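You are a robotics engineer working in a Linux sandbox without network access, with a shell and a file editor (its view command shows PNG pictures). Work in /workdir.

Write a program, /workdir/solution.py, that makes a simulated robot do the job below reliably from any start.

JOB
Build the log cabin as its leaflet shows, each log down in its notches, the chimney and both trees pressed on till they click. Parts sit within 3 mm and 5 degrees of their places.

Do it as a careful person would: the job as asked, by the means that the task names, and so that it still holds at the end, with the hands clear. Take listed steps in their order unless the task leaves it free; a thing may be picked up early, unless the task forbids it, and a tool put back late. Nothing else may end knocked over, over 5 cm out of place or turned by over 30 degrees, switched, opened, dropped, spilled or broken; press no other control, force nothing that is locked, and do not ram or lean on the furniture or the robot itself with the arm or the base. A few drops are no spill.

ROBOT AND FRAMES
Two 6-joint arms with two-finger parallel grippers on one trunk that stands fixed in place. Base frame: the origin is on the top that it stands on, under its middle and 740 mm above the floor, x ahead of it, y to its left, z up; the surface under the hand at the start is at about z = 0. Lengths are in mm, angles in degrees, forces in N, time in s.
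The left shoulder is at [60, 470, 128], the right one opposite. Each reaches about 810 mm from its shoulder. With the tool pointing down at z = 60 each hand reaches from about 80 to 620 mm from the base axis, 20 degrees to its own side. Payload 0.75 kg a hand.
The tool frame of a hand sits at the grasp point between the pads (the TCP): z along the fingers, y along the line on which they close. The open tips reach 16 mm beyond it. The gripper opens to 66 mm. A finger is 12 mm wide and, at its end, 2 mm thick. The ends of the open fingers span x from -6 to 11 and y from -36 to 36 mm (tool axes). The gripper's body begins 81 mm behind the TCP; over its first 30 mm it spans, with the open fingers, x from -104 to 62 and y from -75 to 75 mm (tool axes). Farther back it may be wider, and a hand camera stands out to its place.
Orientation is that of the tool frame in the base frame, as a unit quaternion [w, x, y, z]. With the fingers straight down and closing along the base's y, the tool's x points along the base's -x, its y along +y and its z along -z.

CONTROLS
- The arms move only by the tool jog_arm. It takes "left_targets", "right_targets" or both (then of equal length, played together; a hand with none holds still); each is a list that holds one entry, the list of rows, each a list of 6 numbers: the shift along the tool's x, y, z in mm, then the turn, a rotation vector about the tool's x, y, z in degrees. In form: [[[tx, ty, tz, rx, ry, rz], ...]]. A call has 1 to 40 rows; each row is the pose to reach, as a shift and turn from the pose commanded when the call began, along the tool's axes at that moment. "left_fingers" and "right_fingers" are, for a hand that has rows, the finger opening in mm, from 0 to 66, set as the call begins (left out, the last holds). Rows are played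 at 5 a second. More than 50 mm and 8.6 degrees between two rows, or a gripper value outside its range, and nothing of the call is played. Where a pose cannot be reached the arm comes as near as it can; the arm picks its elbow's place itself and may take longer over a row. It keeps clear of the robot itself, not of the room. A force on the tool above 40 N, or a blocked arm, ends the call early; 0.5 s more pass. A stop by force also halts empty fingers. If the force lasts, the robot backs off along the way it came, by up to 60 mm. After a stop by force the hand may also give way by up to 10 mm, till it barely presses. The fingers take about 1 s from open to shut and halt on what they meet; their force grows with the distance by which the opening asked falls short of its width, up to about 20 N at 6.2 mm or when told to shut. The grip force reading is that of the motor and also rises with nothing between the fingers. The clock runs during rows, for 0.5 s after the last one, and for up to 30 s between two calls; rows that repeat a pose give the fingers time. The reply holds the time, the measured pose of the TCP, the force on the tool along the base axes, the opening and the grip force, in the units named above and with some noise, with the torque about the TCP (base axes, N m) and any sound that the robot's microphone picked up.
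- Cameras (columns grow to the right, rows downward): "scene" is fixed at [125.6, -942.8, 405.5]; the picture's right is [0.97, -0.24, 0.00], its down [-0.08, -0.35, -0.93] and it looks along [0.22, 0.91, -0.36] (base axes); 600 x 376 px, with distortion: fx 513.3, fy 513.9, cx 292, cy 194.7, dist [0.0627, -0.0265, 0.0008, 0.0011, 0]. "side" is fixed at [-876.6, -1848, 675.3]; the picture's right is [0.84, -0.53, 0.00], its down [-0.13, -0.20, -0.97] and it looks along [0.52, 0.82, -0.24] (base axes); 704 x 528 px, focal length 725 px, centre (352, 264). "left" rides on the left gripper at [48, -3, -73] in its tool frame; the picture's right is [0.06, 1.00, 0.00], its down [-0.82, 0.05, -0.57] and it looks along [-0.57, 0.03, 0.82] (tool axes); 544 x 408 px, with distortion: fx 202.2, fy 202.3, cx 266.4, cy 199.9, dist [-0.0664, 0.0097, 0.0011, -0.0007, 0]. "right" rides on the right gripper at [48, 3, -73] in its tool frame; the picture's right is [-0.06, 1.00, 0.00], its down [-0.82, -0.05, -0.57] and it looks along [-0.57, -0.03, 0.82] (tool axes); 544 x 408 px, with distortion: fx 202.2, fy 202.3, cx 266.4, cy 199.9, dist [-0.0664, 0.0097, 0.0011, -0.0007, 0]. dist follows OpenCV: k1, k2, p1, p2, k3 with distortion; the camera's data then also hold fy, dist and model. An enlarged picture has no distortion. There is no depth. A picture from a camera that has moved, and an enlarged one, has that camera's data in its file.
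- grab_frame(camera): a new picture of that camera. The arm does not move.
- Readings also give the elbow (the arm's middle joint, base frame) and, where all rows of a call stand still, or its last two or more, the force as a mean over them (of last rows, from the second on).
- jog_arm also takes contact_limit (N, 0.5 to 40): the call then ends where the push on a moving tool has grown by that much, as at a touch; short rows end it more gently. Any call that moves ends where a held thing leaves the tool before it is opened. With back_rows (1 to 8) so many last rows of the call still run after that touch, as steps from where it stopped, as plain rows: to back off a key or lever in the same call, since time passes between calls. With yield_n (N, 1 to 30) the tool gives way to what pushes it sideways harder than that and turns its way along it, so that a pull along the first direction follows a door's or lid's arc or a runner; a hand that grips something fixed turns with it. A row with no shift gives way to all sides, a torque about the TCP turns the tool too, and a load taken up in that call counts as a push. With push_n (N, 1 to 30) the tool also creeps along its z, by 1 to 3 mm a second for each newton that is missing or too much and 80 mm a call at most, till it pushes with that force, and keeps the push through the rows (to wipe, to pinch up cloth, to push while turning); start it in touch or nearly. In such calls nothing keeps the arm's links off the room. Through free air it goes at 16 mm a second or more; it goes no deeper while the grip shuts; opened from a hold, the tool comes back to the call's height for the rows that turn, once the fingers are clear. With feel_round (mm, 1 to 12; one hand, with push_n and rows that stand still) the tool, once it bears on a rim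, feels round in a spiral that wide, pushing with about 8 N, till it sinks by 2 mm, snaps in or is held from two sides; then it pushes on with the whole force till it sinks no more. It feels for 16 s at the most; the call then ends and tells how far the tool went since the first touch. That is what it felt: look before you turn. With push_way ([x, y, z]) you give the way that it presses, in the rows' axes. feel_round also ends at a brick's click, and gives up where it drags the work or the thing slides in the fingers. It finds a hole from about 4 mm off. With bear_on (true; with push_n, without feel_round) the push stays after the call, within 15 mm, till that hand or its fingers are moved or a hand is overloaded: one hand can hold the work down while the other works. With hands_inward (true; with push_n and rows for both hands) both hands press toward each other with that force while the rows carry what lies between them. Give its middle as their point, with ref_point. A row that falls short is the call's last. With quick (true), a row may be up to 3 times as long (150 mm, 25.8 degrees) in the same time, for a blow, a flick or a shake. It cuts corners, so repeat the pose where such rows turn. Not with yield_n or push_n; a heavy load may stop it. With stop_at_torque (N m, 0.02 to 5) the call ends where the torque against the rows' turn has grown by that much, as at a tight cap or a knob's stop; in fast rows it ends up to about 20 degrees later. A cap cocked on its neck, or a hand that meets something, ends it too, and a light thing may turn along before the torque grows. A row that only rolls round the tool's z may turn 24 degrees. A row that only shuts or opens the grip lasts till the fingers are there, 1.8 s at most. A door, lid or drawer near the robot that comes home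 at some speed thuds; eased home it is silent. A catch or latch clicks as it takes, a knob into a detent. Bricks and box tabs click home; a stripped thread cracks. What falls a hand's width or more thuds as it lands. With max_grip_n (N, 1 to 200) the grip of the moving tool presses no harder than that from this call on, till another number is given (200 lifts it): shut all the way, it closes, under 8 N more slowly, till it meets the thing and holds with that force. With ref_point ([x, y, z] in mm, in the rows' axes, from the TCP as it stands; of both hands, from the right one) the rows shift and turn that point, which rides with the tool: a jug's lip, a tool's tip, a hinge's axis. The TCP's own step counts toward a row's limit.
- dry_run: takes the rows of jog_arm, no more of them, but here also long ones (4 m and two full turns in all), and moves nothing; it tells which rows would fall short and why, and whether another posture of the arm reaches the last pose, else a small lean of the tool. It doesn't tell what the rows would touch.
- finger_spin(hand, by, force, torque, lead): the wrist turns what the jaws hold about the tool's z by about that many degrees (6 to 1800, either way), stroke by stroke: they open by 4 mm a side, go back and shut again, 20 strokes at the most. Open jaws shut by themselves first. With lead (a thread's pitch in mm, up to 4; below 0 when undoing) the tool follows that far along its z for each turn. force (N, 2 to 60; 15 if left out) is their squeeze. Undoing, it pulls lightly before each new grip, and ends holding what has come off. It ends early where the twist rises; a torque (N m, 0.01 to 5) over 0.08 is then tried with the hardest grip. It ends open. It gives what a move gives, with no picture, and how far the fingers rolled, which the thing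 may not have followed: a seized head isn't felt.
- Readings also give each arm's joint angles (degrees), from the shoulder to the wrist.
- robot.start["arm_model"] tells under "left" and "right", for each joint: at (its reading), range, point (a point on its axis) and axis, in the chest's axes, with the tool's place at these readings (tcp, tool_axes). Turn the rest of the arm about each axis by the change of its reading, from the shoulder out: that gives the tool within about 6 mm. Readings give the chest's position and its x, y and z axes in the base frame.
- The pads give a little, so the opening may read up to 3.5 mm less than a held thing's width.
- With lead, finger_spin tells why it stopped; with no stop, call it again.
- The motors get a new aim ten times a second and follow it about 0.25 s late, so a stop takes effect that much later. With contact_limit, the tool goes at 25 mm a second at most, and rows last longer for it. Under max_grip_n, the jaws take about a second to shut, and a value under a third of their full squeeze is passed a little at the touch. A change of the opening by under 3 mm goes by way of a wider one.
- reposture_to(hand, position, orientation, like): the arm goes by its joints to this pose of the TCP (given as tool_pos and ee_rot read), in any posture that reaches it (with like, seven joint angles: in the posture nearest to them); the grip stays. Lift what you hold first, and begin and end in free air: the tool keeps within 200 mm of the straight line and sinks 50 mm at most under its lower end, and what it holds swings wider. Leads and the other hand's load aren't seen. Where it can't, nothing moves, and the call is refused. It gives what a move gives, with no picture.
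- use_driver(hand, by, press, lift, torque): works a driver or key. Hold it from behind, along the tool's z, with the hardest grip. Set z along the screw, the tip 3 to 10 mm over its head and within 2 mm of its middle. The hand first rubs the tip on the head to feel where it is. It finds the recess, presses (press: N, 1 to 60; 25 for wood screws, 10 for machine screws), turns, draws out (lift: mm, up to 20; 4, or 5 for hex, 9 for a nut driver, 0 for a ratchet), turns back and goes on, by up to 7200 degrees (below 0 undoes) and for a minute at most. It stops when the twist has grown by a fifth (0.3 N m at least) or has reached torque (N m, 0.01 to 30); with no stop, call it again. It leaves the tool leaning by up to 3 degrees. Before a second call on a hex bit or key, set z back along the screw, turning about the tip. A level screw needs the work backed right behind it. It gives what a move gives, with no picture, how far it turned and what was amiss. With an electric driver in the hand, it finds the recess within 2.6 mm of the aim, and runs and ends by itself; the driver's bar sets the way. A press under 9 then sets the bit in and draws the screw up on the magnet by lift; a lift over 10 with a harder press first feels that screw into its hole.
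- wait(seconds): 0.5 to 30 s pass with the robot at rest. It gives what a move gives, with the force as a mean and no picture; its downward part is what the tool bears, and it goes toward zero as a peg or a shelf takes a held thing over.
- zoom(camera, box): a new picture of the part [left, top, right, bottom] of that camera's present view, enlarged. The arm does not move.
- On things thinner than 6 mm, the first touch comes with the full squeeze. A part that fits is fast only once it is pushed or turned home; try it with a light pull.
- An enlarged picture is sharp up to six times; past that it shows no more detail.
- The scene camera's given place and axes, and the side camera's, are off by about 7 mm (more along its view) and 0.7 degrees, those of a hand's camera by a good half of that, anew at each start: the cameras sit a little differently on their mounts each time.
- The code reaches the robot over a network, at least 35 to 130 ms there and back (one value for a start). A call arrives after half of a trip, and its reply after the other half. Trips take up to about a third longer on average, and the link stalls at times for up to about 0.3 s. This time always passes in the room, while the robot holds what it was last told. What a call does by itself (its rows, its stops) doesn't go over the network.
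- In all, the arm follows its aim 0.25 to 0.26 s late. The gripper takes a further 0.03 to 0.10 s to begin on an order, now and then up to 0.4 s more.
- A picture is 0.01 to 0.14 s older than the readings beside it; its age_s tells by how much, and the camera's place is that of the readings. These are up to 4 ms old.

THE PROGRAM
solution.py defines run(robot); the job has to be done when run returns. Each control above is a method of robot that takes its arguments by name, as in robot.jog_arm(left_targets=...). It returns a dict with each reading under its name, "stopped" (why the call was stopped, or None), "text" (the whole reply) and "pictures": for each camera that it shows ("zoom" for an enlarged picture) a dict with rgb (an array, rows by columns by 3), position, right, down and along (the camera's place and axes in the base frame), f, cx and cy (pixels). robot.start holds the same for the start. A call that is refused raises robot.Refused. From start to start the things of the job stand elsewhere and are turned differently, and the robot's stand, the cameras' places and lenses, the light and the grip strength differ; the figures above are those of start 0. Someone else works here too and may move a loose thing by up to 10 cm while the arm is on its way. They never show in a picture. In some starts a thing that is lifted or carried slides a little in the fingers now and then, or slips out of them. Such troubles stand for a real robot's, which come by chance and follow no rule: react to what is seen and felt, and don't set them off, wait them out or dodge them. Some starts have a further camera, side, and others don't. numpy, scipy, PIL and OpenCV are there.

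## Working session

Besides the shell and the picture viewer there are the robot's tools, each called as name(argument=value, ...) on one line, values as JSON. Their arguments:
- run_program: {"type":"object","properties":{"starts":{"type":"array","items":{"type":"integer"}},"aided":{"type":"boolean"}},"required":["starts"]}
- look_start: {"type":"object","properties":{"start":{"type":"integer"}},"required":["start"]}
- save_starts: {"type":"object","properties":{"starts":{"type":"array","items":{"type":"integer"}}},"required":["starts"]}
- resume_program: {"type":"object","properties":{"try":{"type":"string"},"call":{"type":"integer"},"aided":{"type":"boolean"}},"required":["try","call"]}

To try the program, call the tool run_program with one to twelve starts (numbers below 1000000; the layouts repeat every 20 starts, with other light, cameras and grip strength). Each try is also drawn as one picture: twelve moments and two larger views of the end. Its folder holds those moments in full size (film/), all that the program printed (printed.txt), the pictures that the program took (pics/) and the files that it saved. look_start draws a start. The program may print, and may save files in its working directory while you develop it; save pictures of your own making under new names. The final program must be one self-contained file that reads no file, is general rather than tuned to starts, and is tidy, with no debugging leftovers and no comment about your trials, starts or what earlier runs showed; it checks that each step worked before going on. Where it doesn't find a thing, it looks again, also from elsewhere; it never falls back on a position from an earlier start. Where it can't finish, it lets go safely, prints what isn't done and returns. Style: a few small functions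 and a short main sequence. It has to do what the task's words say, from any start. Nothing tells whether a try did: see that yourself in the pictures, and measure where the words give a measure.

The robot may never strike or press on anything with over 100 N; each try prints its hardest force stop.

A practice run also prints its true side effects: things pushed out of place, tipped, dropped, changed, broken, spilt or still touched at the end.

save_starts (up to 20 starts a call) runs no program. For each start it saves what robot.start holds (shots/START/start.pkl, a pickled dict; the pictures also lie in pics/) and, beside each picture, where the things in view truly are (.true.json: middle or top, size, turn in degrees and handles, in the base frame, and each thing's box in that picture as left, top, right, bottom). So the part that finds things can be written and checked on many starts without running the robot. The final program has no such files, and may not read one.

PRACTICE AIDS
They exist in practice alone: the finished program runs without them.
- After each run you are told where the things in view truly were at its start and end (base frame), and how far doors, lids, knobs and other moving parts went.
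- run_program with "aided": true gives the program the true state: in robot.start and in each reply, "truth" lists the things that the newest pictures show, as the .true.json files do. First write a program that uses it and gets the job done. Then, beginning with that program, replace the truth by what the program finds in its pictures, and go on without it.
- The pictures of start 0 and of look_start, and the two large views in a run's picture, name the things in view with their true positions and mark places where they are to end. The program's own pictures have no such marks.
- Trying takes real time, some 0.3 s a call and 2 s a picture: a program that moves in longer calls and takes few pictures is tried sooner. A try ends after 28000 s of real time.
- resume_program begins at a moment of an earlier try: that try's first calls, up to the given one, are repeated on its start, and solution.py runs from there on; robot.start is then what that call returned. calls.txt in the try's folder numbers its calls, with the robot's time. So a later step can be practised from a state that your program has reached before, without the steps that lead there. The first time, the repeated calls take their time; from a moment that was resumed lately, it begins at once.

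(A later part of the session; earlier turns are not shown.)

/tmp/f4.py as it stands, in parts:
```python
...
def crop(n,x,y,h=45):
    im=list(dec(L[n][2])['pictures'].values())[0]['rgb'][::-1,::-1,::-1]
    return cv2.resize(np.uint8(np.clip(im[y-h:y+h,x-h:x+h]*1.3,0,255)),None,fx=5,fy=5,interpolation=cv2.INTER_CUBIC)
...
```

run_program(starts=[110,111,112,113,114,115,116,117,118,119])

```text
start 110: the program ran to its end; ended at 814 s after 612 calls; force stops 0; side effects: none; picture: runs/035_start110/film.png
truly, at the start (base frame, mm): cabin base middle [308.0, 52.0, 15.0], turned -93.0 degrees; long log middle [207.0, 317.0, 21.0], turned -93.0 degrees; long log middle [260.0, 314.0, 21.0], turned -93.0 degrees; short log middle [216.0, 497.0, 21.0], turned -93.0 degrees; short log middle [269.0, 494.0, 21.0], turned -93.0 degrees; long log middle [313.0, 312.0, 21.0], turned -93.0 degrees; long log middle [366.0, 309.0, 21.0], turned -93.0 degrees; short log middle [322.0, 491.0, 21.0], turned -93.0 degrees; short log middle [375.0, 489.0, 21.0], turned -93.0 degrees; long log middle [419.0, 307.0, 21.0], turned -93.0 degrees; long log middle [472.0, 304.0, 21.0], turned -93.0 degrees; gable middle [436.0, 486.0, 37.0], turned -93.0 degrees; gable middle [490.0, -215.0, 37.0], turned -90.0 degrees; ridge pole middle [491.0, -385.0, 16.0], turned -90.0 degrees; cabin door panel middle [350.0, -196.0, 35.0], turned -90.0 degrees; cabin roof middle [366.0, -381.0, 46.0], turned -90.0 degrees
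truly, at the end (base frame, mm): cabin base middle [308.0, 52.0, 15.0], turned -93.0 degrees; long log middle [290.0, 53.0, 77.0], turned -93.0 degrees; long log middle [290.0, 52.0, 30.0], turned -93.0 degrees; short log middle [325.0, -10.0, 65.0], turned 177.0 degrees; short log middle [331.0, 110.0, 65.0], turned 177.0 degrees; long log middle [290.0, 51.0, 53.0], turned -93.0 degrees; long log middle [365.0, 49.0, 77.0], turned -93.0 degrees; short log middle [325.0, -10.0, 42.0], turned 177.0 degrees; short log middle [331.0, 110.0, 42.0], turned 177.0 degrees; long log middle [365.0, 47.0, 53.0], turned -93.0 degrees; long log middle [366.0, 49.0, 30.0], turned -93.0 degrees; gable middle [331.0, 110.0, 105.0], turned 177.0 degrees; gable middle [326.0, -9.0, 105.0], turned 177.0 degrees; ridge pole middle [328.0, 51.0, 126.0], turned -93.0 degrees; cabin door panel middle [270.0, 54.0, 44.0], turned 87.0 degrees; cabin roof middle [328.0, 50.0, 127.0], turned -93.0 degrees
The cabin is built.

start 111: the program ran to its end; ended at 935 s after 687 calls; force stops 0; side effects: none; picture: runs/035_start111/film.png
truly, at the start (base frame, mm): cabin base middle [282.0, 35.0, 15.0], turned -84.0 degrees; long log middle [237.0, 275.0, 21.0], turned -90.0 degrees; long log middle [290.0, 275.0, 21.0], turned -90.0 degrees; short log middle [237.0, 455.0, 21.0], turned -90.0 degrees; short log middle [290.0, 455.0, 21.0], turned -90.0 degrees; long log middle [343.0, 275.0, 21.0], turned -90.0 degrees; long log middle [396.0, 275.0, 21.0], turned -90.0 degrees; short log middle [343.0, 455.0, 21.0], turned -90.0 degrees; short log middle [396.0, 455.0, 21.0], turned -90.0 degrees; long log middle [449.0, 275.0, 21.0], turned -90.0 degrees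; long log middle [502.0, 275.0, 21.0], turned -90.0 degrees; gable middle [457.0, 455.0, 37.0], turned -90.0 degrees; gable middle [476.0, -237.0, 37.0], turned -95.0 degrees; ridge pole middle [462.0, -406.0, 16.0], turned -95.0 degrees; cabin door panel middle [338.0, -205.0, 35.0], turned -95.0 degrees; cabin roof middle [338.0, -391.0, 46.0], turned -95.0 degrees
truly, at the end (base frame, mm): cabin base middle [282.0, 35.0, 15.0], turned -84.0 degrees; long log middle [264.0, 33.0, 30.0], turned -84.0 degrees; long log middle [264.0, 34.0, 53.0], turned -84.0 degrees; short log middle [308.0, -23.0, 65.0], turned -174.0 degrees; short log middle [295.0, 97.0, 65.0], turned 6.0 degrees; long log middle [265.0, 34.0, 77.0], turned -84.0 degrees; long log middle [339.0, 42.0, 77.0], turned -84.0 degrees; short log middle [295.0, 97.0, 42.0], turned 6.0 degrees; short log middle [308.0, -22.0, 42.0], turned -174.0 degrees; long log middle [340.0, 41.0, 30.0], turned -84.0 degrees; long log middle [338.0, 42.0, 53.0], turned -84.0 degrees; gable middle [295.0, 97.0, 105.0], turned 6.0 degrees; gable middle [309.0, -21.0, 105.0], turned -174.0 degrees; ridge pole middle [301.0, 38.0, 126.0], turned -83.0 degrees; cabin door panel middle [244.0, 32.0, 44.0], turned 96.0 degrees; cabin roof middle [302.0, 37.0, 127.0], turned -83.0 degrees
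The cabin is built.

start 112: the program ran to its end; ended at 1016 s after 740 calls; force stops 0; side effects: none; picture: runs/035_start112/film.png
truly, at the start (base frame, mm): cabin base middle [328.0, 31.0, 15.0], turned -88.0 degrees; long log middle [214.0, 267.0, 21.0], turned -92.0 degrees; long log middle [267.0, 265.0, 21.0], turned -92.0 degrees; short log middle [221.0, 447.0, 21.0], turned -92.0 degrees; short log middle [274.0, 445.0, 21.0], turned -92.0 degrees; long log middle [320.0, 263.0, 21.0], turned -92.0 degrees; long log middle [373.0, 261.0, 21.0], turned -92.0 degrees; short log middle [327.0, 443.0, 21.0], turned -92.0 degrees; short log middle [380.0, 441.0, 21.0], turned -92.0 degrees; long log middle [426.0, 259.0, 21.0], turned -92.0 degrees; long log middle [479.0, 256.0, 21.0], turned -92.0 degrees; gable middle [441.0, 438.0, 37.0], turned -92.0 degrees; gable middle [471.0, -245.0, 37.0], turned -100.0 degrees; ridge pole middle [442.0, -413.0, 16.0], turned -100.0 degrees; cabin door panel middle [336.0, -202.0, 35.0], turned -100.0 degrees; cabin roof middle [320.0, -387.0, 46.0], turned -100.0 degrees
truly, at the end (base frame, mm): cabin base middle [328.0, 31.0, 15.0], turned -88.0 degrees; long log middle [311.0, 31.0, 77.0], turned -88.0 degrees; long log middle [311.0, 30.0, 30.0], turned -88.0 degrees; short log middle [351.0, -28.0, 65.0], turned -178.0 degrees; short log middle [346.0, 93.0, 65.0], turned 2.0 degrees; long log middle [311.0, 31.0, 53.0], turned -87.0 degrees; long log middle [386.0, 34.0, 77.0], turned -88.0 degrees; short log middle [351.0, -28.0, 42.0], turned -177.0 degrees; short log middle [346.0, 92.0, 42.0], turned 2.0 degrees; long log middle [386.0, 34.0, 53.0], turned -87.0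 degrees; long log middle [385.0, 34.0, 30.0], turned 92.0 degrees; gable middle [346.0, 93.0, 105.0], turned 3.0 degrees; gable middle [352.0, -27.0, 105.0], turned -177.0 degrees; ridge pole middle [349.0, 33.0, 126.0], turned -87.0 degrees; cabin door panel middle [290.0, 29.0, 44.0], turned -88.0 degrees; cabin roof middle [349.0, 33.0, 127.0], turned -87.0 degrees
The step with a long log is taken up again: stopped in row 1 (left hand): the held thing left the tool; the commanded pose is now the measured one
The step with a long log is taken up again: stopped in row 1 (left hand): the held thing left the tool; the commanded pose is now the measured one
The cabin is built.

start 113: the program ran to its end; ended at 892 s after 649 calls; force stops 0; side effects: none; picture: runs/035_start113/film.png
truly, at the start (base frame, mm): cabin base middle [326.0, 33.0, 15.0], turned -86.0 degrees; long log middle [216.0, 308.0, 21.0], turned -88.0 degrees; long log middle [269.0, 309.0, 21.0], turned -88.0 degrees; short log middle [210.0, 487.0, 21.0], turned -88.0 degrees; short log middle [263.0, 489.0, 21.0], turned -88.0 degrees; long log middle [322.0, 311.0, 21.0], turned -88.0 degrees; long log middle [375.0, 313.0, 21.0], turned -88.0 degrees; short log middle [316.0, 491.0, 21.0], turned -88.0 degrees; short log middle [369.0, 493.0, 21.0], turned -88.0 degrees; long log middle [428.0, 314.0, 21.0], turned -88.0 degrees; long log middle [481.0, 316.0, 21.0], turned -88.0 degrees; gable middle [430.0, 495.0, 37.0], turned -88.0 degrees; gable middle [459.0, -177.0, 37.0], turned -87.0 degrees; ridge pole middle [467.0, -347.0, 16.0], turned -87.0 degrees; cabin door panel middle [318.0, -164.0, 35.0], turned -87.0 degrees; cabin roof middle [342.0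, -348.0, 46.0], turned -87.0 degrees
truly, at the end (base frame, mm): cabin base middle [326.0, 33.0, 15.0], turned -86.0 degrees; long log middle [309.0, 31.0, 53.0], turned -86.0 degrees; long log middle [308.0, 32.0, 30.0], turned -86.0 degrees; short log middle [350.0, -26.0, 65.0], turned 4.0 degrees; short log middle [341.0, 93.0, 65.0], turned -176.0 degrees; long log middle [384.0, 37.0, 77.0], turned -86.0 degrees; long log middle [383.0, 37.0, 53.0], turned -86.0 degrees; short log middle [350.0, -25.0, 42.0], turned -176.0 degrees; short log middle [342.0, 94.0, 42.0], turned -176.0 degrees; long log middle [384.0, 37.0, 30.0], turned 94.0 degrees; long log middle [309.0, 31.0, 77.0], turned -86.0 degrees; gable middle [343.0, 94.0, 105.0], turned 4.0 degrees; gable middle [350.0, -26.0, 105.0], turned -176.0 degrees; ridge pole middle [346.0, 35.0, 126.0], turned -86.0 degrees; cabin door panel middle [289.0, 31.0, 44.0], turned -86.0 degrees; cabin roof middle [346.0, 34.0, 127.0], turned -86.0 degrees
The step with a long log is taken up again: the long log is not where it was
The step with a short log is taken up again: the arm fell short
The cabin is built.

start 114: the program ran to its end; ended at 1027 s after 733 calls; force stops 0; side effects: none; picture: runs/035_start114/film.png
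truly, at the start (base frame, mm): cabin base middle [365.0, 38.0, 15.0], turned -86.0 degrees; long log middle [225.0, 300.0, 21.0], turned -87.0 degrees; long log middle [278.0, 302.0, 21.0], turned -87.0 degrees; short log middle [217.0, 480.0, 21.0], turned -87.0 degrees; short log middle [270.0, 482.0, 21.0], turned -87.0 degrees; long log middle [331.0, 305.0, 21.0], turned -87.0 degrees; long log middle [384.0, 307.0, 21.0], turned -87.0 degrees; short log middle [323.0, 485.0, 21.0], turned -87.0 degrees; short log middle [376.0, 487.0, 21.0], turned -87.0 degrees; long log middle [437.0, 309.0, 21.0], turned -87.0 degrees; long log middle [490.0, 312.0, 21.0], turned -87.0 degrees; gable middle [437.0, 490.0, 37.0], turned -87.0 degrees; gable middle [470.0, -244.0, 37.0], turned -104.0 degrees; ridge pole middle [430.0, -409.0, 16.0], turned -104.0 degrees; cabin door panel middle [339.0, -191.0, 35.0], turned -104.0 degrees; cabin roof middle [310.0, -375.0, 46.0], turned -104.0 degrees
truly, at the end (base frame, mm): cabin base middle [365.0, 38.0, 15.0], turned -86.0 degrees; long log middle [349.0, 37.0, 77.0], turned -86.0 degrees; long log middle [348.0, 36.0, 30.0], turned -86.0 degrees; short log middle [390.0, -19.0, 65.0], turned -176.0 degrees; short log middle [381.0, 101.0, 65.0], turned -176.0 degrees; long log middle [348.0, 38.0, 53.0], turned -86.0 degrees; long log middle [424.0, 43.0, 77.0], turned -86.0 degrees; short log middle [390.0, -20.0, 42.0], turned -176.0 degrees; short log middle [381.0, 99.0, 42.0], turned -176.0 degrees; long log middle [422.0, 43.0, 53.0], turned -86.0 degrees; long log middle [422.0, 43.0, 30.0], turned -86.0 degrees; gable middle [382.0, 100.0, 105.0], turned -176.0 degrees; gable middle [390.0, -19.0,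 105.0], turned -176.0 degrees; ridge pole middle [386.0, 41.0, 126.0], turned 94.0 degrees; cabin door panel middle [328.0, 35.0, 44.0], turned -86.0 degrees; cabin roof middle [386.0, 42.0, 127.0], turned -86.0 degrees
The cabin is built.

start 115: the program ran to its end; ended at 1092 s after 805 calls; force stops 0; side effects: none; picture: runs/035_start115/film.png
truly, at the start (base frame, mm): cabin base middle [298.0, 49.0, 15.0], turned -95.0 degrees; long log middle [227.0, 285.0, 21.0], turned -87.0 degrees; long log middle [280.0, 288.0, 21.0], turned -87.0 degrees; short log middle [218.0, 465.0, 21.0], turned -87.0 degrees; short log middle [271.0, 468.0, 21.0], turned -87.0 degrees; long log middle [333.0, 291.0, 21.0], turned -87.0 degrees; long log middle [386.0, 293.0, 21.0], turned -87.0 degrees; short log middle [324.0, 470.0, 21.0], turned -87.0 degrees; short log middle [377.0, 473.0, 21.0], turned -87.0 degrees; long log middle [439.0, 296.0, 21.0], turned -87.0 degrees; long log middle [492.0, 299.0, 21.0], turned -87.0 degrees; gable middle [438.0, 476.0, 37.0], turned -87.0 degrees; gable middle [467.0, -216.0, 37.0], turned -101.0 degrees; ridge pole middle [434.0, -383.0, 16.0], turned -101.0 degrees; cabin door panel middle [334.0, -169.0, 35.0], turned -101.0 degrees; cabin roof middle [312.0, -354.0, 46.0], turned -101.0 degrees
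truly, at the end (base frame, mm): cabin base middle [298.0, 49.0, 15.0], turned -95.0 degrees; long log middle [280.0, 50.0, 30.0], turned -95.0 degrees; long log middle [280.0, 50.0, 53.0], turned -95.0 degrees; short log middle [312.0, -13.0, 65.0], turned -4.0 degrees; short log middle [323.0, 106.0, 65.0], turned -4.0 degrees; long log middle [279.0, 49.0, 77.0], turned -95.0 degrees; long log middle [355.0, 43.0, 77.0], turned -95.0 degrees; short log middle [313.0, -13.0, 42.0], turned -5.0 degrees; short log middle [323.0, 107.0, 42.0], turned -5.0 degrees; long log middle [355.0, 44.0, 30.0], turned -95.0 degrees; long log middle [354.0, 45.0, 53.0], turned -95.0 degrees; gable middle [323.0, 107.0, 105.0], turned -5.0 degrees; gable middle [312.0, -13.0, 105.0], turned 175.0 degrees; ridge pole middle [317.0, 48.0, 126.0], turned -95.0 degrees; cabin door panel middle [259.0, 53.0, 44.0], turned 85.0 degrees; cabin roof middle [317.0, 47.0, 127.0], turned -95.0 degrees
The cabin is built.

start 116: the program ran to its end; ended at 1025 s after 745 calls; force stops 0; side effects: none; picture: runs/035_start116/film.png
truly, at the start (base frame, mm): cabin base middle [349.0, 35.0, 15.0], turned -95.0 degrees; long log middle [198.0, 302.0, 21.0], turned -96.0 degrees; long log middle [251.0, 297.0, 21.0], turned -96.0 degrees; short log middle [216.0, 481.0, 21.0], turned -96.0 degrees; short log middle [269.0, 476.0, 21.0], turned -96.0 degrees; long log middle [304.0, 292.0, 21.0], turned -96.0 degrees; long log middle [356.0, 286.0, 21.0], turned -96.0 degrees; short log middle [322.0, 471.0, 21.0], turned -96.0 degrees; short log middle [374.0, 465.0, 21.0], turned -96.0 degrees; long log middle [409.0, 281.0, 21.0], turned -96.0 degrees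; long log middle [462.0, 276.0, 21.0], turned -96.0 degrees; gable middle [435.0, 459.0, 37.0], turned -96.0 degrees; gable middle [468.0, -238.0, 37.0], turned -98.0 degrees; ridge pole middle [443.0, -406.0, 16.0], turned -98.0 degrees; cabin door panel middle [332.0, -198.0, 35.0], turned -98.0 degrees; cabin roof middle [320.0, -383.0, 46.0], turned -98.0 degrees
truly, at the end (base frame, mm): cabin base middle [349.0, 35.0, 15.0], turned -95.0 degrees; long log middle [332.0, 36.0, 77.0], turned -95.0 degrees; long log middle [406.0, 30.0, 77.0], turned -95.0 degrees; short log middle [364.0, -27.0, 65.0], turned 175.0 degrees; short log middle [374.0, 92.0, 65.0], turned 175.0 degrees; long log middle [331.0, 36.0, 30.0], turned -95.0 degrees; long log middle [331.0, 35.0, 53.0], turned -95.0 degrees; short log middle [364.0, -28.0, 42.0], turned 176.0 degrees; short log middle [374.0, 92.0, 42.0], turned 176.0 degrees; long log middle [407.0, 28.0, 53.0], turned -95.0 degrees; long log middle [406.0, 29.0, 30.0], turned -95.0 degrees; gable middle [374.0, 92.0, 105.0], turned 175.0 degrees; gable middle [364.0, -26.0, 105.0], turned 175.0 degrees; ridge pole middle [370.0, 34.0, 126.0], turned -95.0 degrees; cabin door panel middle [311.0, 39.0, 44.0], turned 85.0 degrees; cabin roof middle [369.0, 35.0, 127.0], turned -95.0 degrees
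The cabin is built.

start 117: the program ran to its end; ended at 1024 s after 717 calls; force stops 0; side effects: none; picture: runs/035_start117/film.png
truly, at the start (base frame, mm): cabin base middle [324.0, 54.0, 15.0], turned -91.0 degrees; long log middle [231.0, 277.0, 21.0], turned -86.0 degrees; long log middle [284.0, 281.0, 21.0], turned -86.0 degrees; short log middle [219.0, 457.0, 21.0], turned -86.0 degrees; short log middle [272.0, 460.0, 21.0], turned -86.0 degrees; long log middle [337.0, 284.0, 21.0], turned -86.0 degrees; long log middle [390.0, 288.0, 21.0], turned -86.0 degrees; short log middle [325.0, 464.0, 21.0], turned -86.0 degrees; short log middle [378.0, 467.0, 21.0], turned -86.0 degrees; long log middle [443.0, 291.0, 21.0], turned -86.0 degrees; long log middle [496.0, 295.0, 21.0], turned -86.0 degrees; gable middle [439.0, 471.0, 37.0], turned -86.0 degrees; gable middle [453.0, -164.0, 37.0], turned -87.0 degrees; ridge pole middle [460.0, -333.0, 16.0], turned -87.0 degrees; cabin door panel middle [312.0, -150.0, 35.0], turned -87.0 degrees; cabin roof middle [335.0, -334.0, 46.0], turned -87.0 degrees
truly, at the end (base frame, mm): cabin base middle [324.0, 54.0, 15.0], turned -91.0 degrees; long log middle [306.0, 54.0, 30.0], turned -91.0 degrees; long log middle [306.0, 53.0, 53.0], turned -91.0 degrees; short log middle [343.0, -7.0, 65.0], turned 179.0 degrees; short log middle [345.0, 113.0, 65.0], turned -1.0 degrees; long log middle [306.0, 54.0, 77.0], turned -91.0 degrees; long log middle [382.0, 53.0, 77.0], turned -91.0 degrees; short log middle [343.0, -7.0, 42.0], turned -1.0 degrees; short log middle [345.0, 113.0, 42.0], turned -1.0 degrees; long log middle [381.0, 52.0, 53.0], turned -91.0 degrees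; long log middle [381.0, 52.0, 30.0], turned -91.0 degrees; gable middle [345.0, 114.0, 105.0], turned -1.0 degrees; gable middle [342.0, -6.0, 105.0], turned 179.0 degrees; ridge pole middle [343.0, 55.0, 126.0], turned -91.0 degrees; cabin door panel middle [285.0, 55.0, 44.0], turned 89.0 degrees; cabin roof middle [343.0, 54.0, 127.0], turned -92.0 degrees
The step with a long log is taken up again: the long log is not where it was
The cabin is built.

start 118: the program ran to its end; ended at 848 s after 631 calls; force stops 0; side effects: none; picture: runs/035_start118/film.png
truly, at the start (base frame, mm): cabin base middle [345.0, 42.0, 15.0], turned -88.0 degrees; long log middle [210.0, 330.0, 21.0], turned -94.0 degrees; long log middle [263.0, 326.0, 21.0], turned -94.0 degrees; short log middle [224.0, 510.0, 21.0], turned -94.0 degrees; short log middle [277.0, 506.0, 21.0], turned -94.0 degrees; long log middle [316.0, 322.0, 21.0], turned -94.0 degrees; long log middle [368.0, 318.0, 21.0], turned -94.0 degrees; short log middle [329.0, 502.0, 21.0], turned -94.0 degrees; short log middle [382.0, 498.0, 21.0], turned -94.0 degrees; long log middle [421.0, 314.0, 21.0], turned -94.0 degrees; long log middle [474.0, 310.0, 21.0], turned -94.0 degrees; gable middle [443.0, 493.0, 37.0], turned -94.0 degrees; gable middle [477.0, -180.0, 37.0], turned -93.0 degrees; ridge pole middle [468.0, -350.0, 16.0], turned -93.0 degrees; cabin door panel middle [338.0, -153.0, 35.0], turned -93.0 degrees; cabin roof middle [344.0, -339.0, 46.0], turned -93.0 degrees
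truly, at the end (base frame, mm): cabin base middle [345.0, 42.0, 15.0], turned -88.0 degrees; long log middle [328.0, 41.0, 77.0], turned -88.0 degrees; long log middle [403.0, 45.0, 77.0], turned -88.0 degrees; short log middle [367.0, -17.0, 65.0], turned -177.0 degrees; short log middle [363.0, 102.0, 65.0], turned 2.0 degrees; long log middle [326.0, 42.0, 30.0], turned -88.0 degrees; long log middle [327.0, 40.0, 53.0], turned -88.0 degrees; short log middle [367.0, -17.0, 42.0], turned -178.0 degrees; short log middle [363.0, 102.0, 42.0], turned 2.0 degrees; long log middle [402.0, 45.0, 53.0], turned -88.0 degrees; long log middle [402.0, 44.0, 30.0], turned -88.0 degrees; gable middle [363.0, 103.0, 105.0], turned -177.0 degrees; gable middle [367.0, -16.0, 105.0], turned -178.0 degrees; ridge pole middle [365.0, 43.0, 126.0], turned -88.0 degrees; cabin door panel middle [307.0, 40.0, 44.0], turned -88.0 degrees; cabin roof middle [365.0, 43.0, 127.0], turned -88.0 degrees
The cabin is built.

start 119: the program ran to its end; ended at 990 s after 710 calls; force stops 0; side effects: none; picture: runs/035_start119/film.png
truly, at the start (base frame, mm): cabin base middle [359.0, 30.0, 15.0], turned -90.0 degrees; long log middle [223.0, 308.0, 21.0], turned -87.0 degrees; long log middle [276.0, 311.0, 21.0], turned -87.0 degrees; short log middle [212.0, 488.0, 21.0], turned -87.0 degrees; short log middle [265.0, 491.0, 21.0], turned -87.0 degrees; long log middle [329.0, 314.0, 21.0], turned -87.0 degrees; long log middle [382.0, 317.0, 21.0], turned -87.0 degrees; short log middle [318.0, 494.0, 21.0], turned -87.0 degrees; short log middle [371.0, 497.0, 21.0], turned -87.0 degrees; long log middle [435.0, 320.0, 21.0], turned -87.0 degrees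; long log middle [488.0, 324.0, 21.0], turned -87.0 degrees; gable middle [432.0, 501.0, 37.0], turned -87.0 degrees; gable middle [481.0, -187.0, 37.0], turned -91.0 degrees; ridge pole middle [477.0, -357.0, 16.0], turned -91.0 degrees; cabin door panel middle [341.0, -164.0, 35.0], turned -91.0 degrees; cabin roof middle [352.0, -349.0, 46.0], turned -91.0 degrees
truly, at the end (base frame, mm): cabin base middle [359.0, 30.0, 15.0], turned -90.0 degrees; long log middle [343.0, 30.0, 77.0], turned -90.0 degrees; long log middle [342.0, 30.0, 30.0], turned -90.0 degrees; short log middle [379.0, -30.0, 65.0], turned 180.0 degrees; short log middle [380.0, 90.0, 65.0], turned 180.0 degrees; long log middle [343.0, 29.0, 53.0], turned -90.0 degrees; long log middle [418.0, 30.0, 77.0], turned -91.0 degrees; short log middle [379.0, -30.0, 42.0], turned -179.0 degrees; short log middle [380.0, 90.0, 42.0], turned -180.0 degrees; long log middle [416.0, 31.0, 53.0], turned -90.0 degrees; long log middle [416.0, 30.0, 30.0], turned -90.0 degrees; gable middle [381.0, 91.0, 105.0], turned 180.0 degrees; gable middle [380.0, -29.0, 105.0], turned 180.0 degrees; ridge pole middle [380.0, 31.0, 126.0], turned -90.0 degrees; cabin door panel middle [321.0, 30.0, 44.0], turned -90.0 degrees; cabin roof middle [381.0, 30.0, 127.0], turned -90.0 degrees
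The cabin is built.
```

```bash
cd /workdir; cmp solution.py dev/final_035.py && echo same; ls runs | grep 035; ls runs/035_start110 runs/035_start110/film; ls runs/035_start110/pics | tail -8
```

```text
same
035_start110
035_start111
035_start112
035_start113
035_start114
035_start115
035_start116
035_start117
035_start118
035_start119
runs/035_start110:
calls.txt
film
film.png
pics
printed.txt
solution.py

runs/035_start110/film:
00_0s.png
01_37s.png
02_63s.png
03_102s.png
04_148s.png
05_186s.png
06_265s.png
07_332s.png
08_466s.png
09_639s.png
10_715s.png
11_814s.png
656_zoom.json
656_zoom.png
657_right.json
657_right.png
661_zoom.json
661_zoom.png
662_right.json
662_right.png
```

View /workdir/runs/035_start110/film.png

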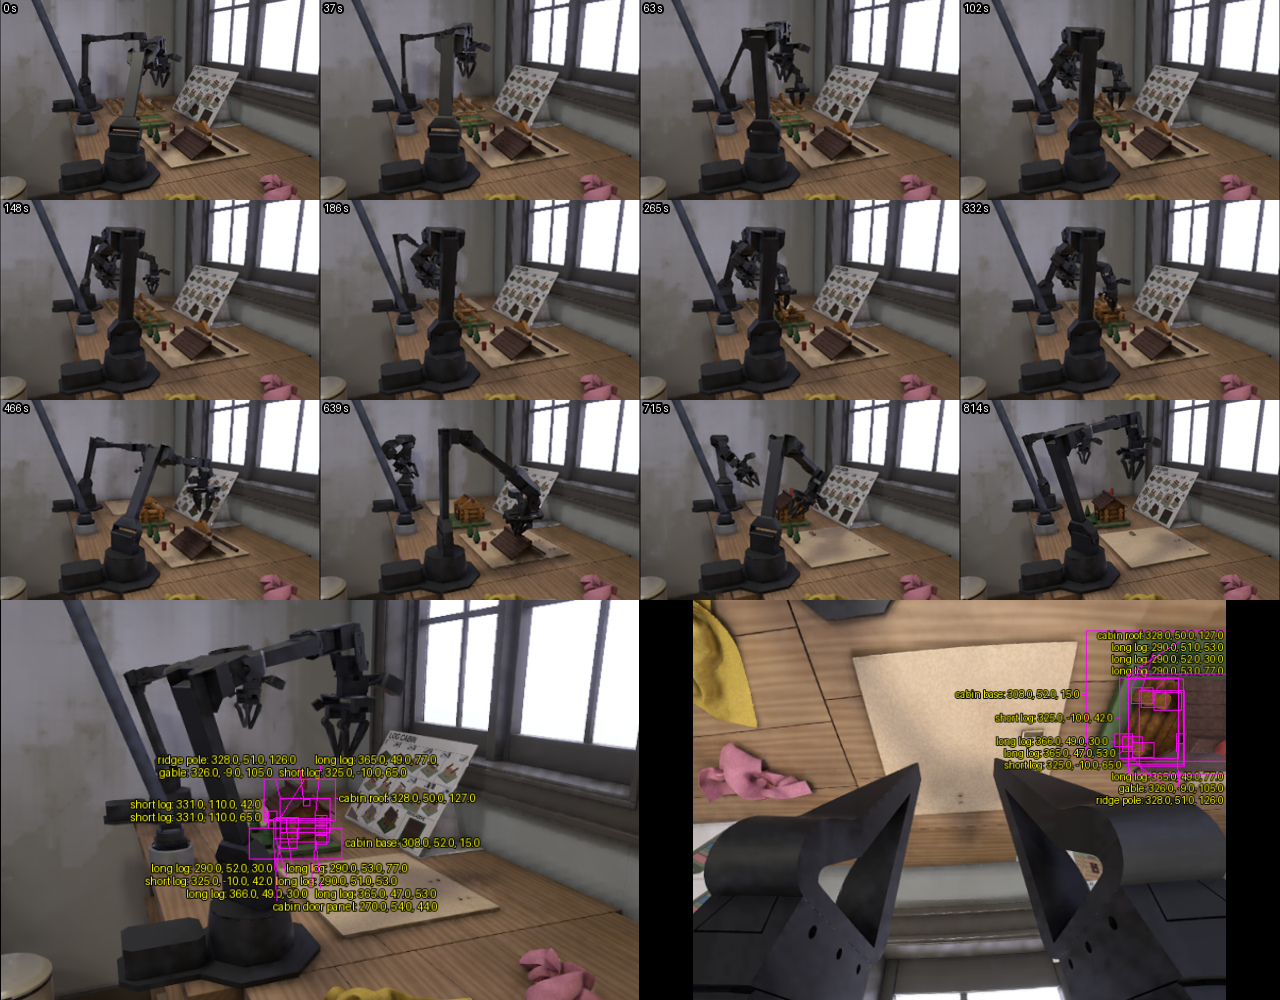

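```bash
cd /workdir; python3 -c "
from PIL import Image
import glob
for s in range(110,120):
    print(s, Image.open(f'runs/035_start{s}/film.png').size, [ (f,Image.open(f).size) for f in glob.glob(f'runs/035_start{s}/film/11_*')])
"; for s in 110 111 112 113 114 115 116 117 118 119; do echo == $s; cat runs/035_start$s/printed.txt; done
```

```text
110 (1280, 1000) [('runs/035_start110/film/11_814s.png', (640, 400))]
111 (1280, 1000) [('runs/035_start111/film/11_935s.png', (640, 400))]
112 (1280, 1000) [('runs/035_start112/film/11_1016s.png', (640, 400))]
113 (1280, 1000) [('runs/035_start113/film/11_892s.png', (640, 400))]
114 (1280, 1000) [('runs/035_start114/film/11_1027s.png', (640, 400))]
115 (1280, 1000) [('runs/035_start115/film/11_1092s.png', (640, 400))]
116 (1280, 1000) [('runs/035_start116/film/11_1025s.png', (640, 400))]
117 (1280, 1000) [('runs/035_start117/film/11_1024s.png', (640, 400))]
118 (1280, 1000) [('runs/035_start118/film/11_848s.png', (640, 400))]
119 (1280, 1000) [('runs/035_start119/film/11_990s.png', (640, 400))]
== 110
The cabin is built.
== 111
The cabin is built.
== 112
The step with a long log is taken up again: stopped in row 1 (left hand): the held thing left the tool; the commanded pose is now the measured one
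The step with a long log is taken up again: stopped in row 1 (left hand): the held thing left the tool; the commanded pose is now the measured one
The cabin is built.
== 113
The step with a long log is taken up again: the long log is not where it was
The step with a short log is taken up again: the arm fell short
The cabin is built.
== 114
The cabin is built.
== 115
The cabin is built.
== 116
The cabin is built.
== 117
The step with a long log is taken up again: the long log is not where it was
The cabin is built.
== 118
The cabin is built.
== 119
The cabin is built.
```

```bash
cd /workdir; mkdir -p /tmp/m; python3 - <<'E'
from PIL import Image, ImageDraw
import glob, os
S=list(range(110,120))
W,H=480,400
m=Image.new('RGB',(W*4,H*3))
for i,s in enumerate(S):
    f=glob.glob(f'runs/035_start{s}/film/11_*')[0]
    im=Image.open(f).convert('RGB').crop((190,120,406,300)).resize((W,H),Image.LANCZOS)
    ImageDraw.Draw(im).text((4,4),str(s),fill='yellow')
    m.paste(im,((i%4)*W,(i//4)*H))
m.save('/tmp/m/end_scene_035.png')
for s in S:
    p=sorted(glob.glob(f'runs/035_start{s}/pics/*.png'),key=lambda f:(int(os.path.basename(f).split('_')[0]),f))
    print(s,[os.path.basename(x) for x in p[-14:]])
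E
```

```text
110 ['634_right.png', '637_right.png', '639_right.png', '641_right.png', '647_zoom.png', '648_right.png', '650_zoom.png', '651_right.png', '653_zoom.png', '654_right.png', '656_zoom.png', '657_right.png', '661_zoom.png', '662_right.png']
111 ['714_zoom.png', '715_right.png', '717_zoom.png', '718_right.png', '721_zoom.png', '722_right.png', '726_zoom.png', '727_right.png', '731_zoom.png', '732_right.png', '734_zoom.png', '735_right.png', '739_zoom.png', '740_right.png']
112 ['768_zoom.png', '769_right.png', '773_zoom.png', '774_right.png', '776_zoom.png', '777_right.png', '780_zoom.png', '781_right.png', '783_zoom.png', '784_right.png', '786_zoom.png', '787_right.png', '791_zoom.png', '792_right.png']
113 ['674_zoom.png', '675_right.png', '678_zoom.png', '679_right.png', '681_zoom.png', '682_right.png', '686_zoom.png', '687_right.png', '691_zoom.png', '692_right.png', '694_zoom.png', '695_right.png', '699_zoom.png', '700_right.png']
114 ['759_right.png', '761_right.png', '767_zoom.png', '768_right.png', '770_zoom.png', '771_right.png', '775_zoom.png', '776_right.png', '779_zoom.png', '780_right.png', '782_zoom.png', '783_right.png', '787_zoom.png', '788_right.png']
115 ['834_zoom.png', '835_right.png', '837_zoom.png', '838_right.png', '842_zoom.png', '843_right.png', '847_zoom.png', '848_right.png', '850_zoom.png', '851_right.png', '853_zoom.png', '854_right.png', '858_zoom.png', '859_right.png']
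116 ['769_right.png', '771_right.png', '778_zoom.png', '779_right.png', '781_zoom.png', '782_right.png', '786_zoom.png', '787_right.png', '789_zoom.png', '790_right.png', '792_zoom.png', '793_right.png', '798_zoom.png', '799_right.png']
117 ['748_zoom.png', '749_right.png', '753_zoom.png', '754_right.png', '756_zoom.png', '757_right.png', '760_zoom.png', '761_right.png', '763_zoom.png', '764_right.png', '766_zoom.png', '767_right.png', '771_zoom.png', '772_right.png']
118 ['656_right.png', '658_right.png', '663_zoom.png', '664_right.png', '666_zoom.png', '667_right.png', '671_zoom.png', '672_right.png', '674_zoom.png', '675_right.png', '677_zoom.png', '678_right.png', '682_zoom.png', '683_right.png']
119 ['741_zoom.png', '742_right.png', '744_zoom.png', '745_right.png', '747_zoom.png', '748_right.png', '751_zoom.png', '752_right.png', '754_zoom.png', '755_right.png', '758_zoom.png', '759_right.png', '763_zoom.png', '764_right.png']
```

View /tmp/m/end_scene_035.png

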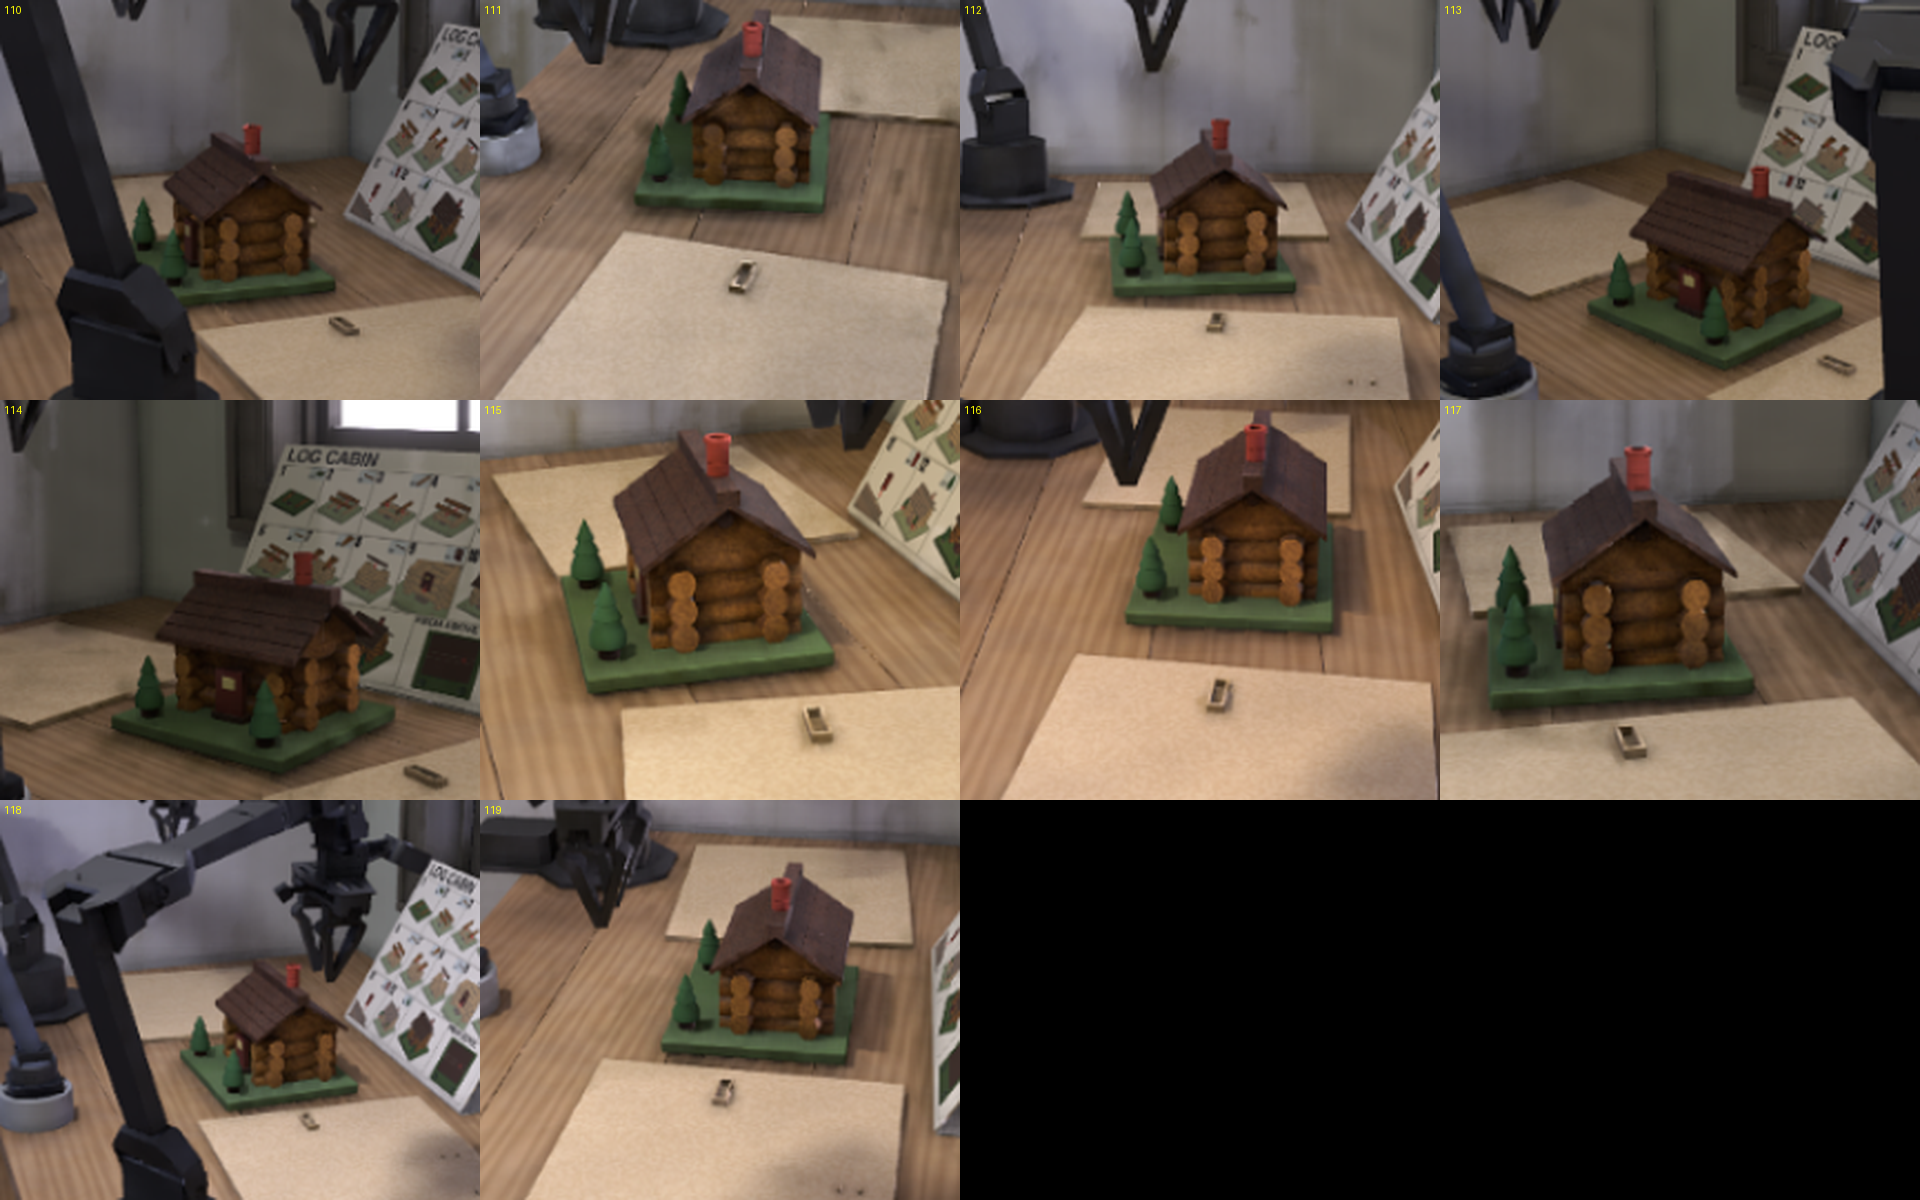

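```bash
cd /workdir; python3 - <<'E'
from PIL import Image, ImageDraw
import glob, os
S=list(range(110,120))
W,H=480,360
for kind in ('right','zoom'):
    m=Image.new('RGB',(W*4,H*3))
    for i,s in enumerate(S):
        p=sorted(glob.glob(f'runs/035_start{s}/pics/*_{kind}.png'),key=lambda f:(int(os.path.basename(f).split('_')[0]),f))
        im=Image.open(p[-1]).convert('RGB').resize((W,H),Image.LANCZOS)
        im=im.point(lambda v:int(255*(v/255)**0.7))
        ImageDraw.Draw(im).text((4,4),str(s),fill='yellow')
        m.paste(im,((i%4)*W,(i//4)*H))
    m.save(f'/tmp/m/end_{kind}_035.png')
E
for s in 110 111 112 113 114 115 116 117 118 119; do echo -n "$s clicks: "; grep -ci click runs/035_start$s/calls.txt; done; tail -3 runs/035_start110/calls.txt; cmp solution.py runs/035_start119/solution.py && echo same_as_run
```

```text
110 clicks: 0
111 clicks: 0
112 clicks: 0
113 clicks: 0
114 clicks: 0
115 clicks: 0
116 clicks: 0
117 clicks: 0
118 clicks: 0
119 clicks: 0
610 807.0 s grab_frame
611 810.9 s jog_arm
612 814.4 s jog_arm
same_as_run
```

View /tmp/m/end_right_035.png

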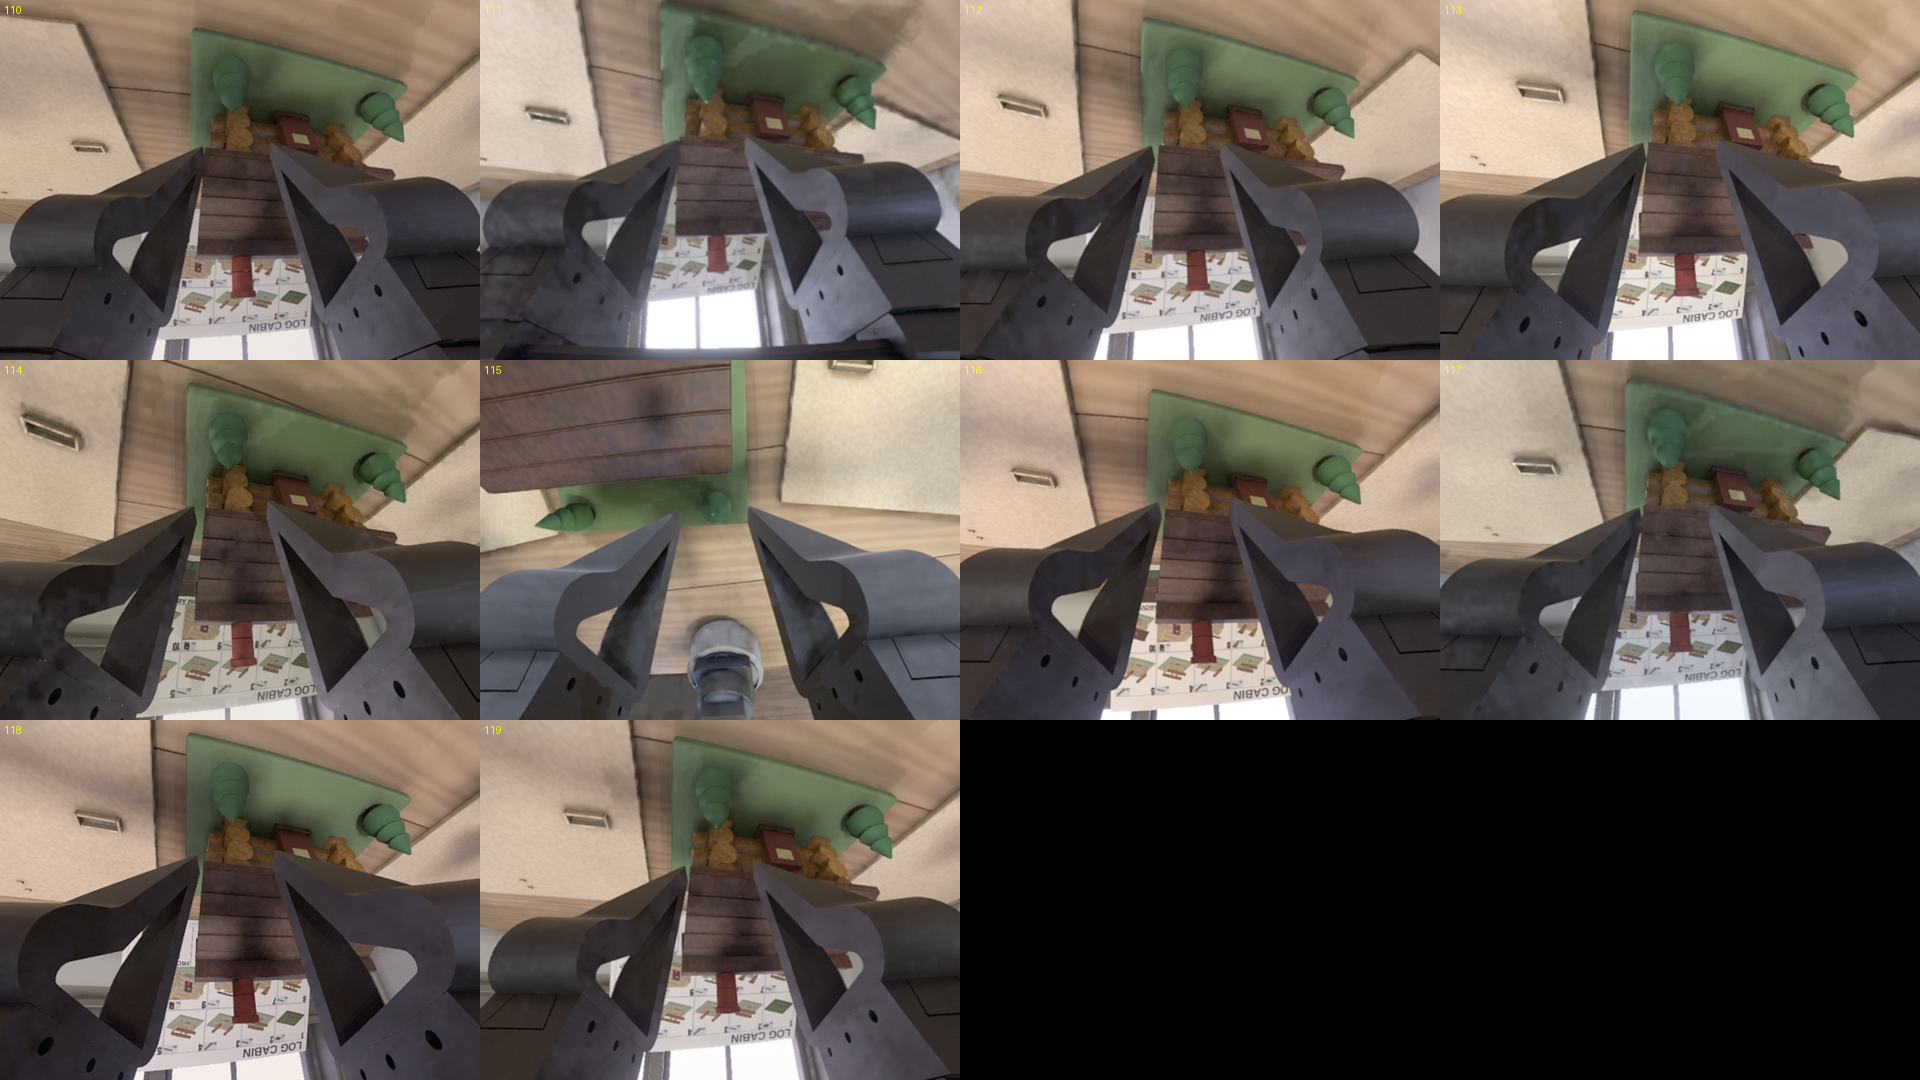

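```bash
cd /workdir; grep -n -i "click" solution.py; python3 - <<'E'
from PIL import Image, ImageDraw
import glob, os
p=sorted(glob.glob('runs/035_start115/pics/*.png'),key=lambda f:(int(os.path.basename(f).split('_')[0]),f))
q=[f for f in p if 'right' not in f][-48::4]
W,H=480,360
m=Image.new('RGB',(W*4,H*3))
for i,f in enumerate(q):
    im=Image.open(f).convert('RGB').resize((W,H),Image.LANCZOS).point(lambda v:int(255*(v/255)**0.7))
    ImageDraw.Draw(im).text((4,4),os.path.basename(f),fill='yellow')
    m.paste(im,((i%4)*W,(i//4)*H))
m.save('/tmp/m/end115.png')
E
```

```text
193:    def __init__(self, name, pieces, alike=(), nearly=(), grips=(), depth=0, falls=(), clicks=False):
196:        self.grips, self.depth, self.clicks = grips, depth, clicks
234:CHIMNEY = Kind("chimney", chimney_pieces(), SPINS, depth=10, falls=[turn(x=87)], clicks=True,
236:TREE = Kind("tree", tree_pieces(), SPINS, depth=10, falls=[turn(x=104)], clicks=True,
720:        self.clicked, self.failures = False, 0
866:        self.clicked |= bool(re.search("^heard.*(snap|click)", reply["text"], re.MULTILINE))
1028:        filled = [seat for seat in self.seats if seat.part and not seat.kind.clicks]
1572:        arm.move(shift(z=(4 if part.kind.clicks else 0.5) - seat.error(part)[1]) @ arm.pose, step=5)
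1575:        if (aside < within or above < ON_PEG) if part.kind.clicks else (aside < within and above < height):
1583:    """Push the held part down till it clicks, feeling round for its peg if it has missed that."""
1585:        if not arm.clicked:
1587:    if not arm.clicked:
1588:        raise Interrupted(f"the {seat.kind.name} did not click")
1603:    part, arm.clicked = arm.load, False
1609:    if part.kind.clicks:
1616:    if not part.kind.clicks and (seat.error(part) > TOLERANCE).any():
```

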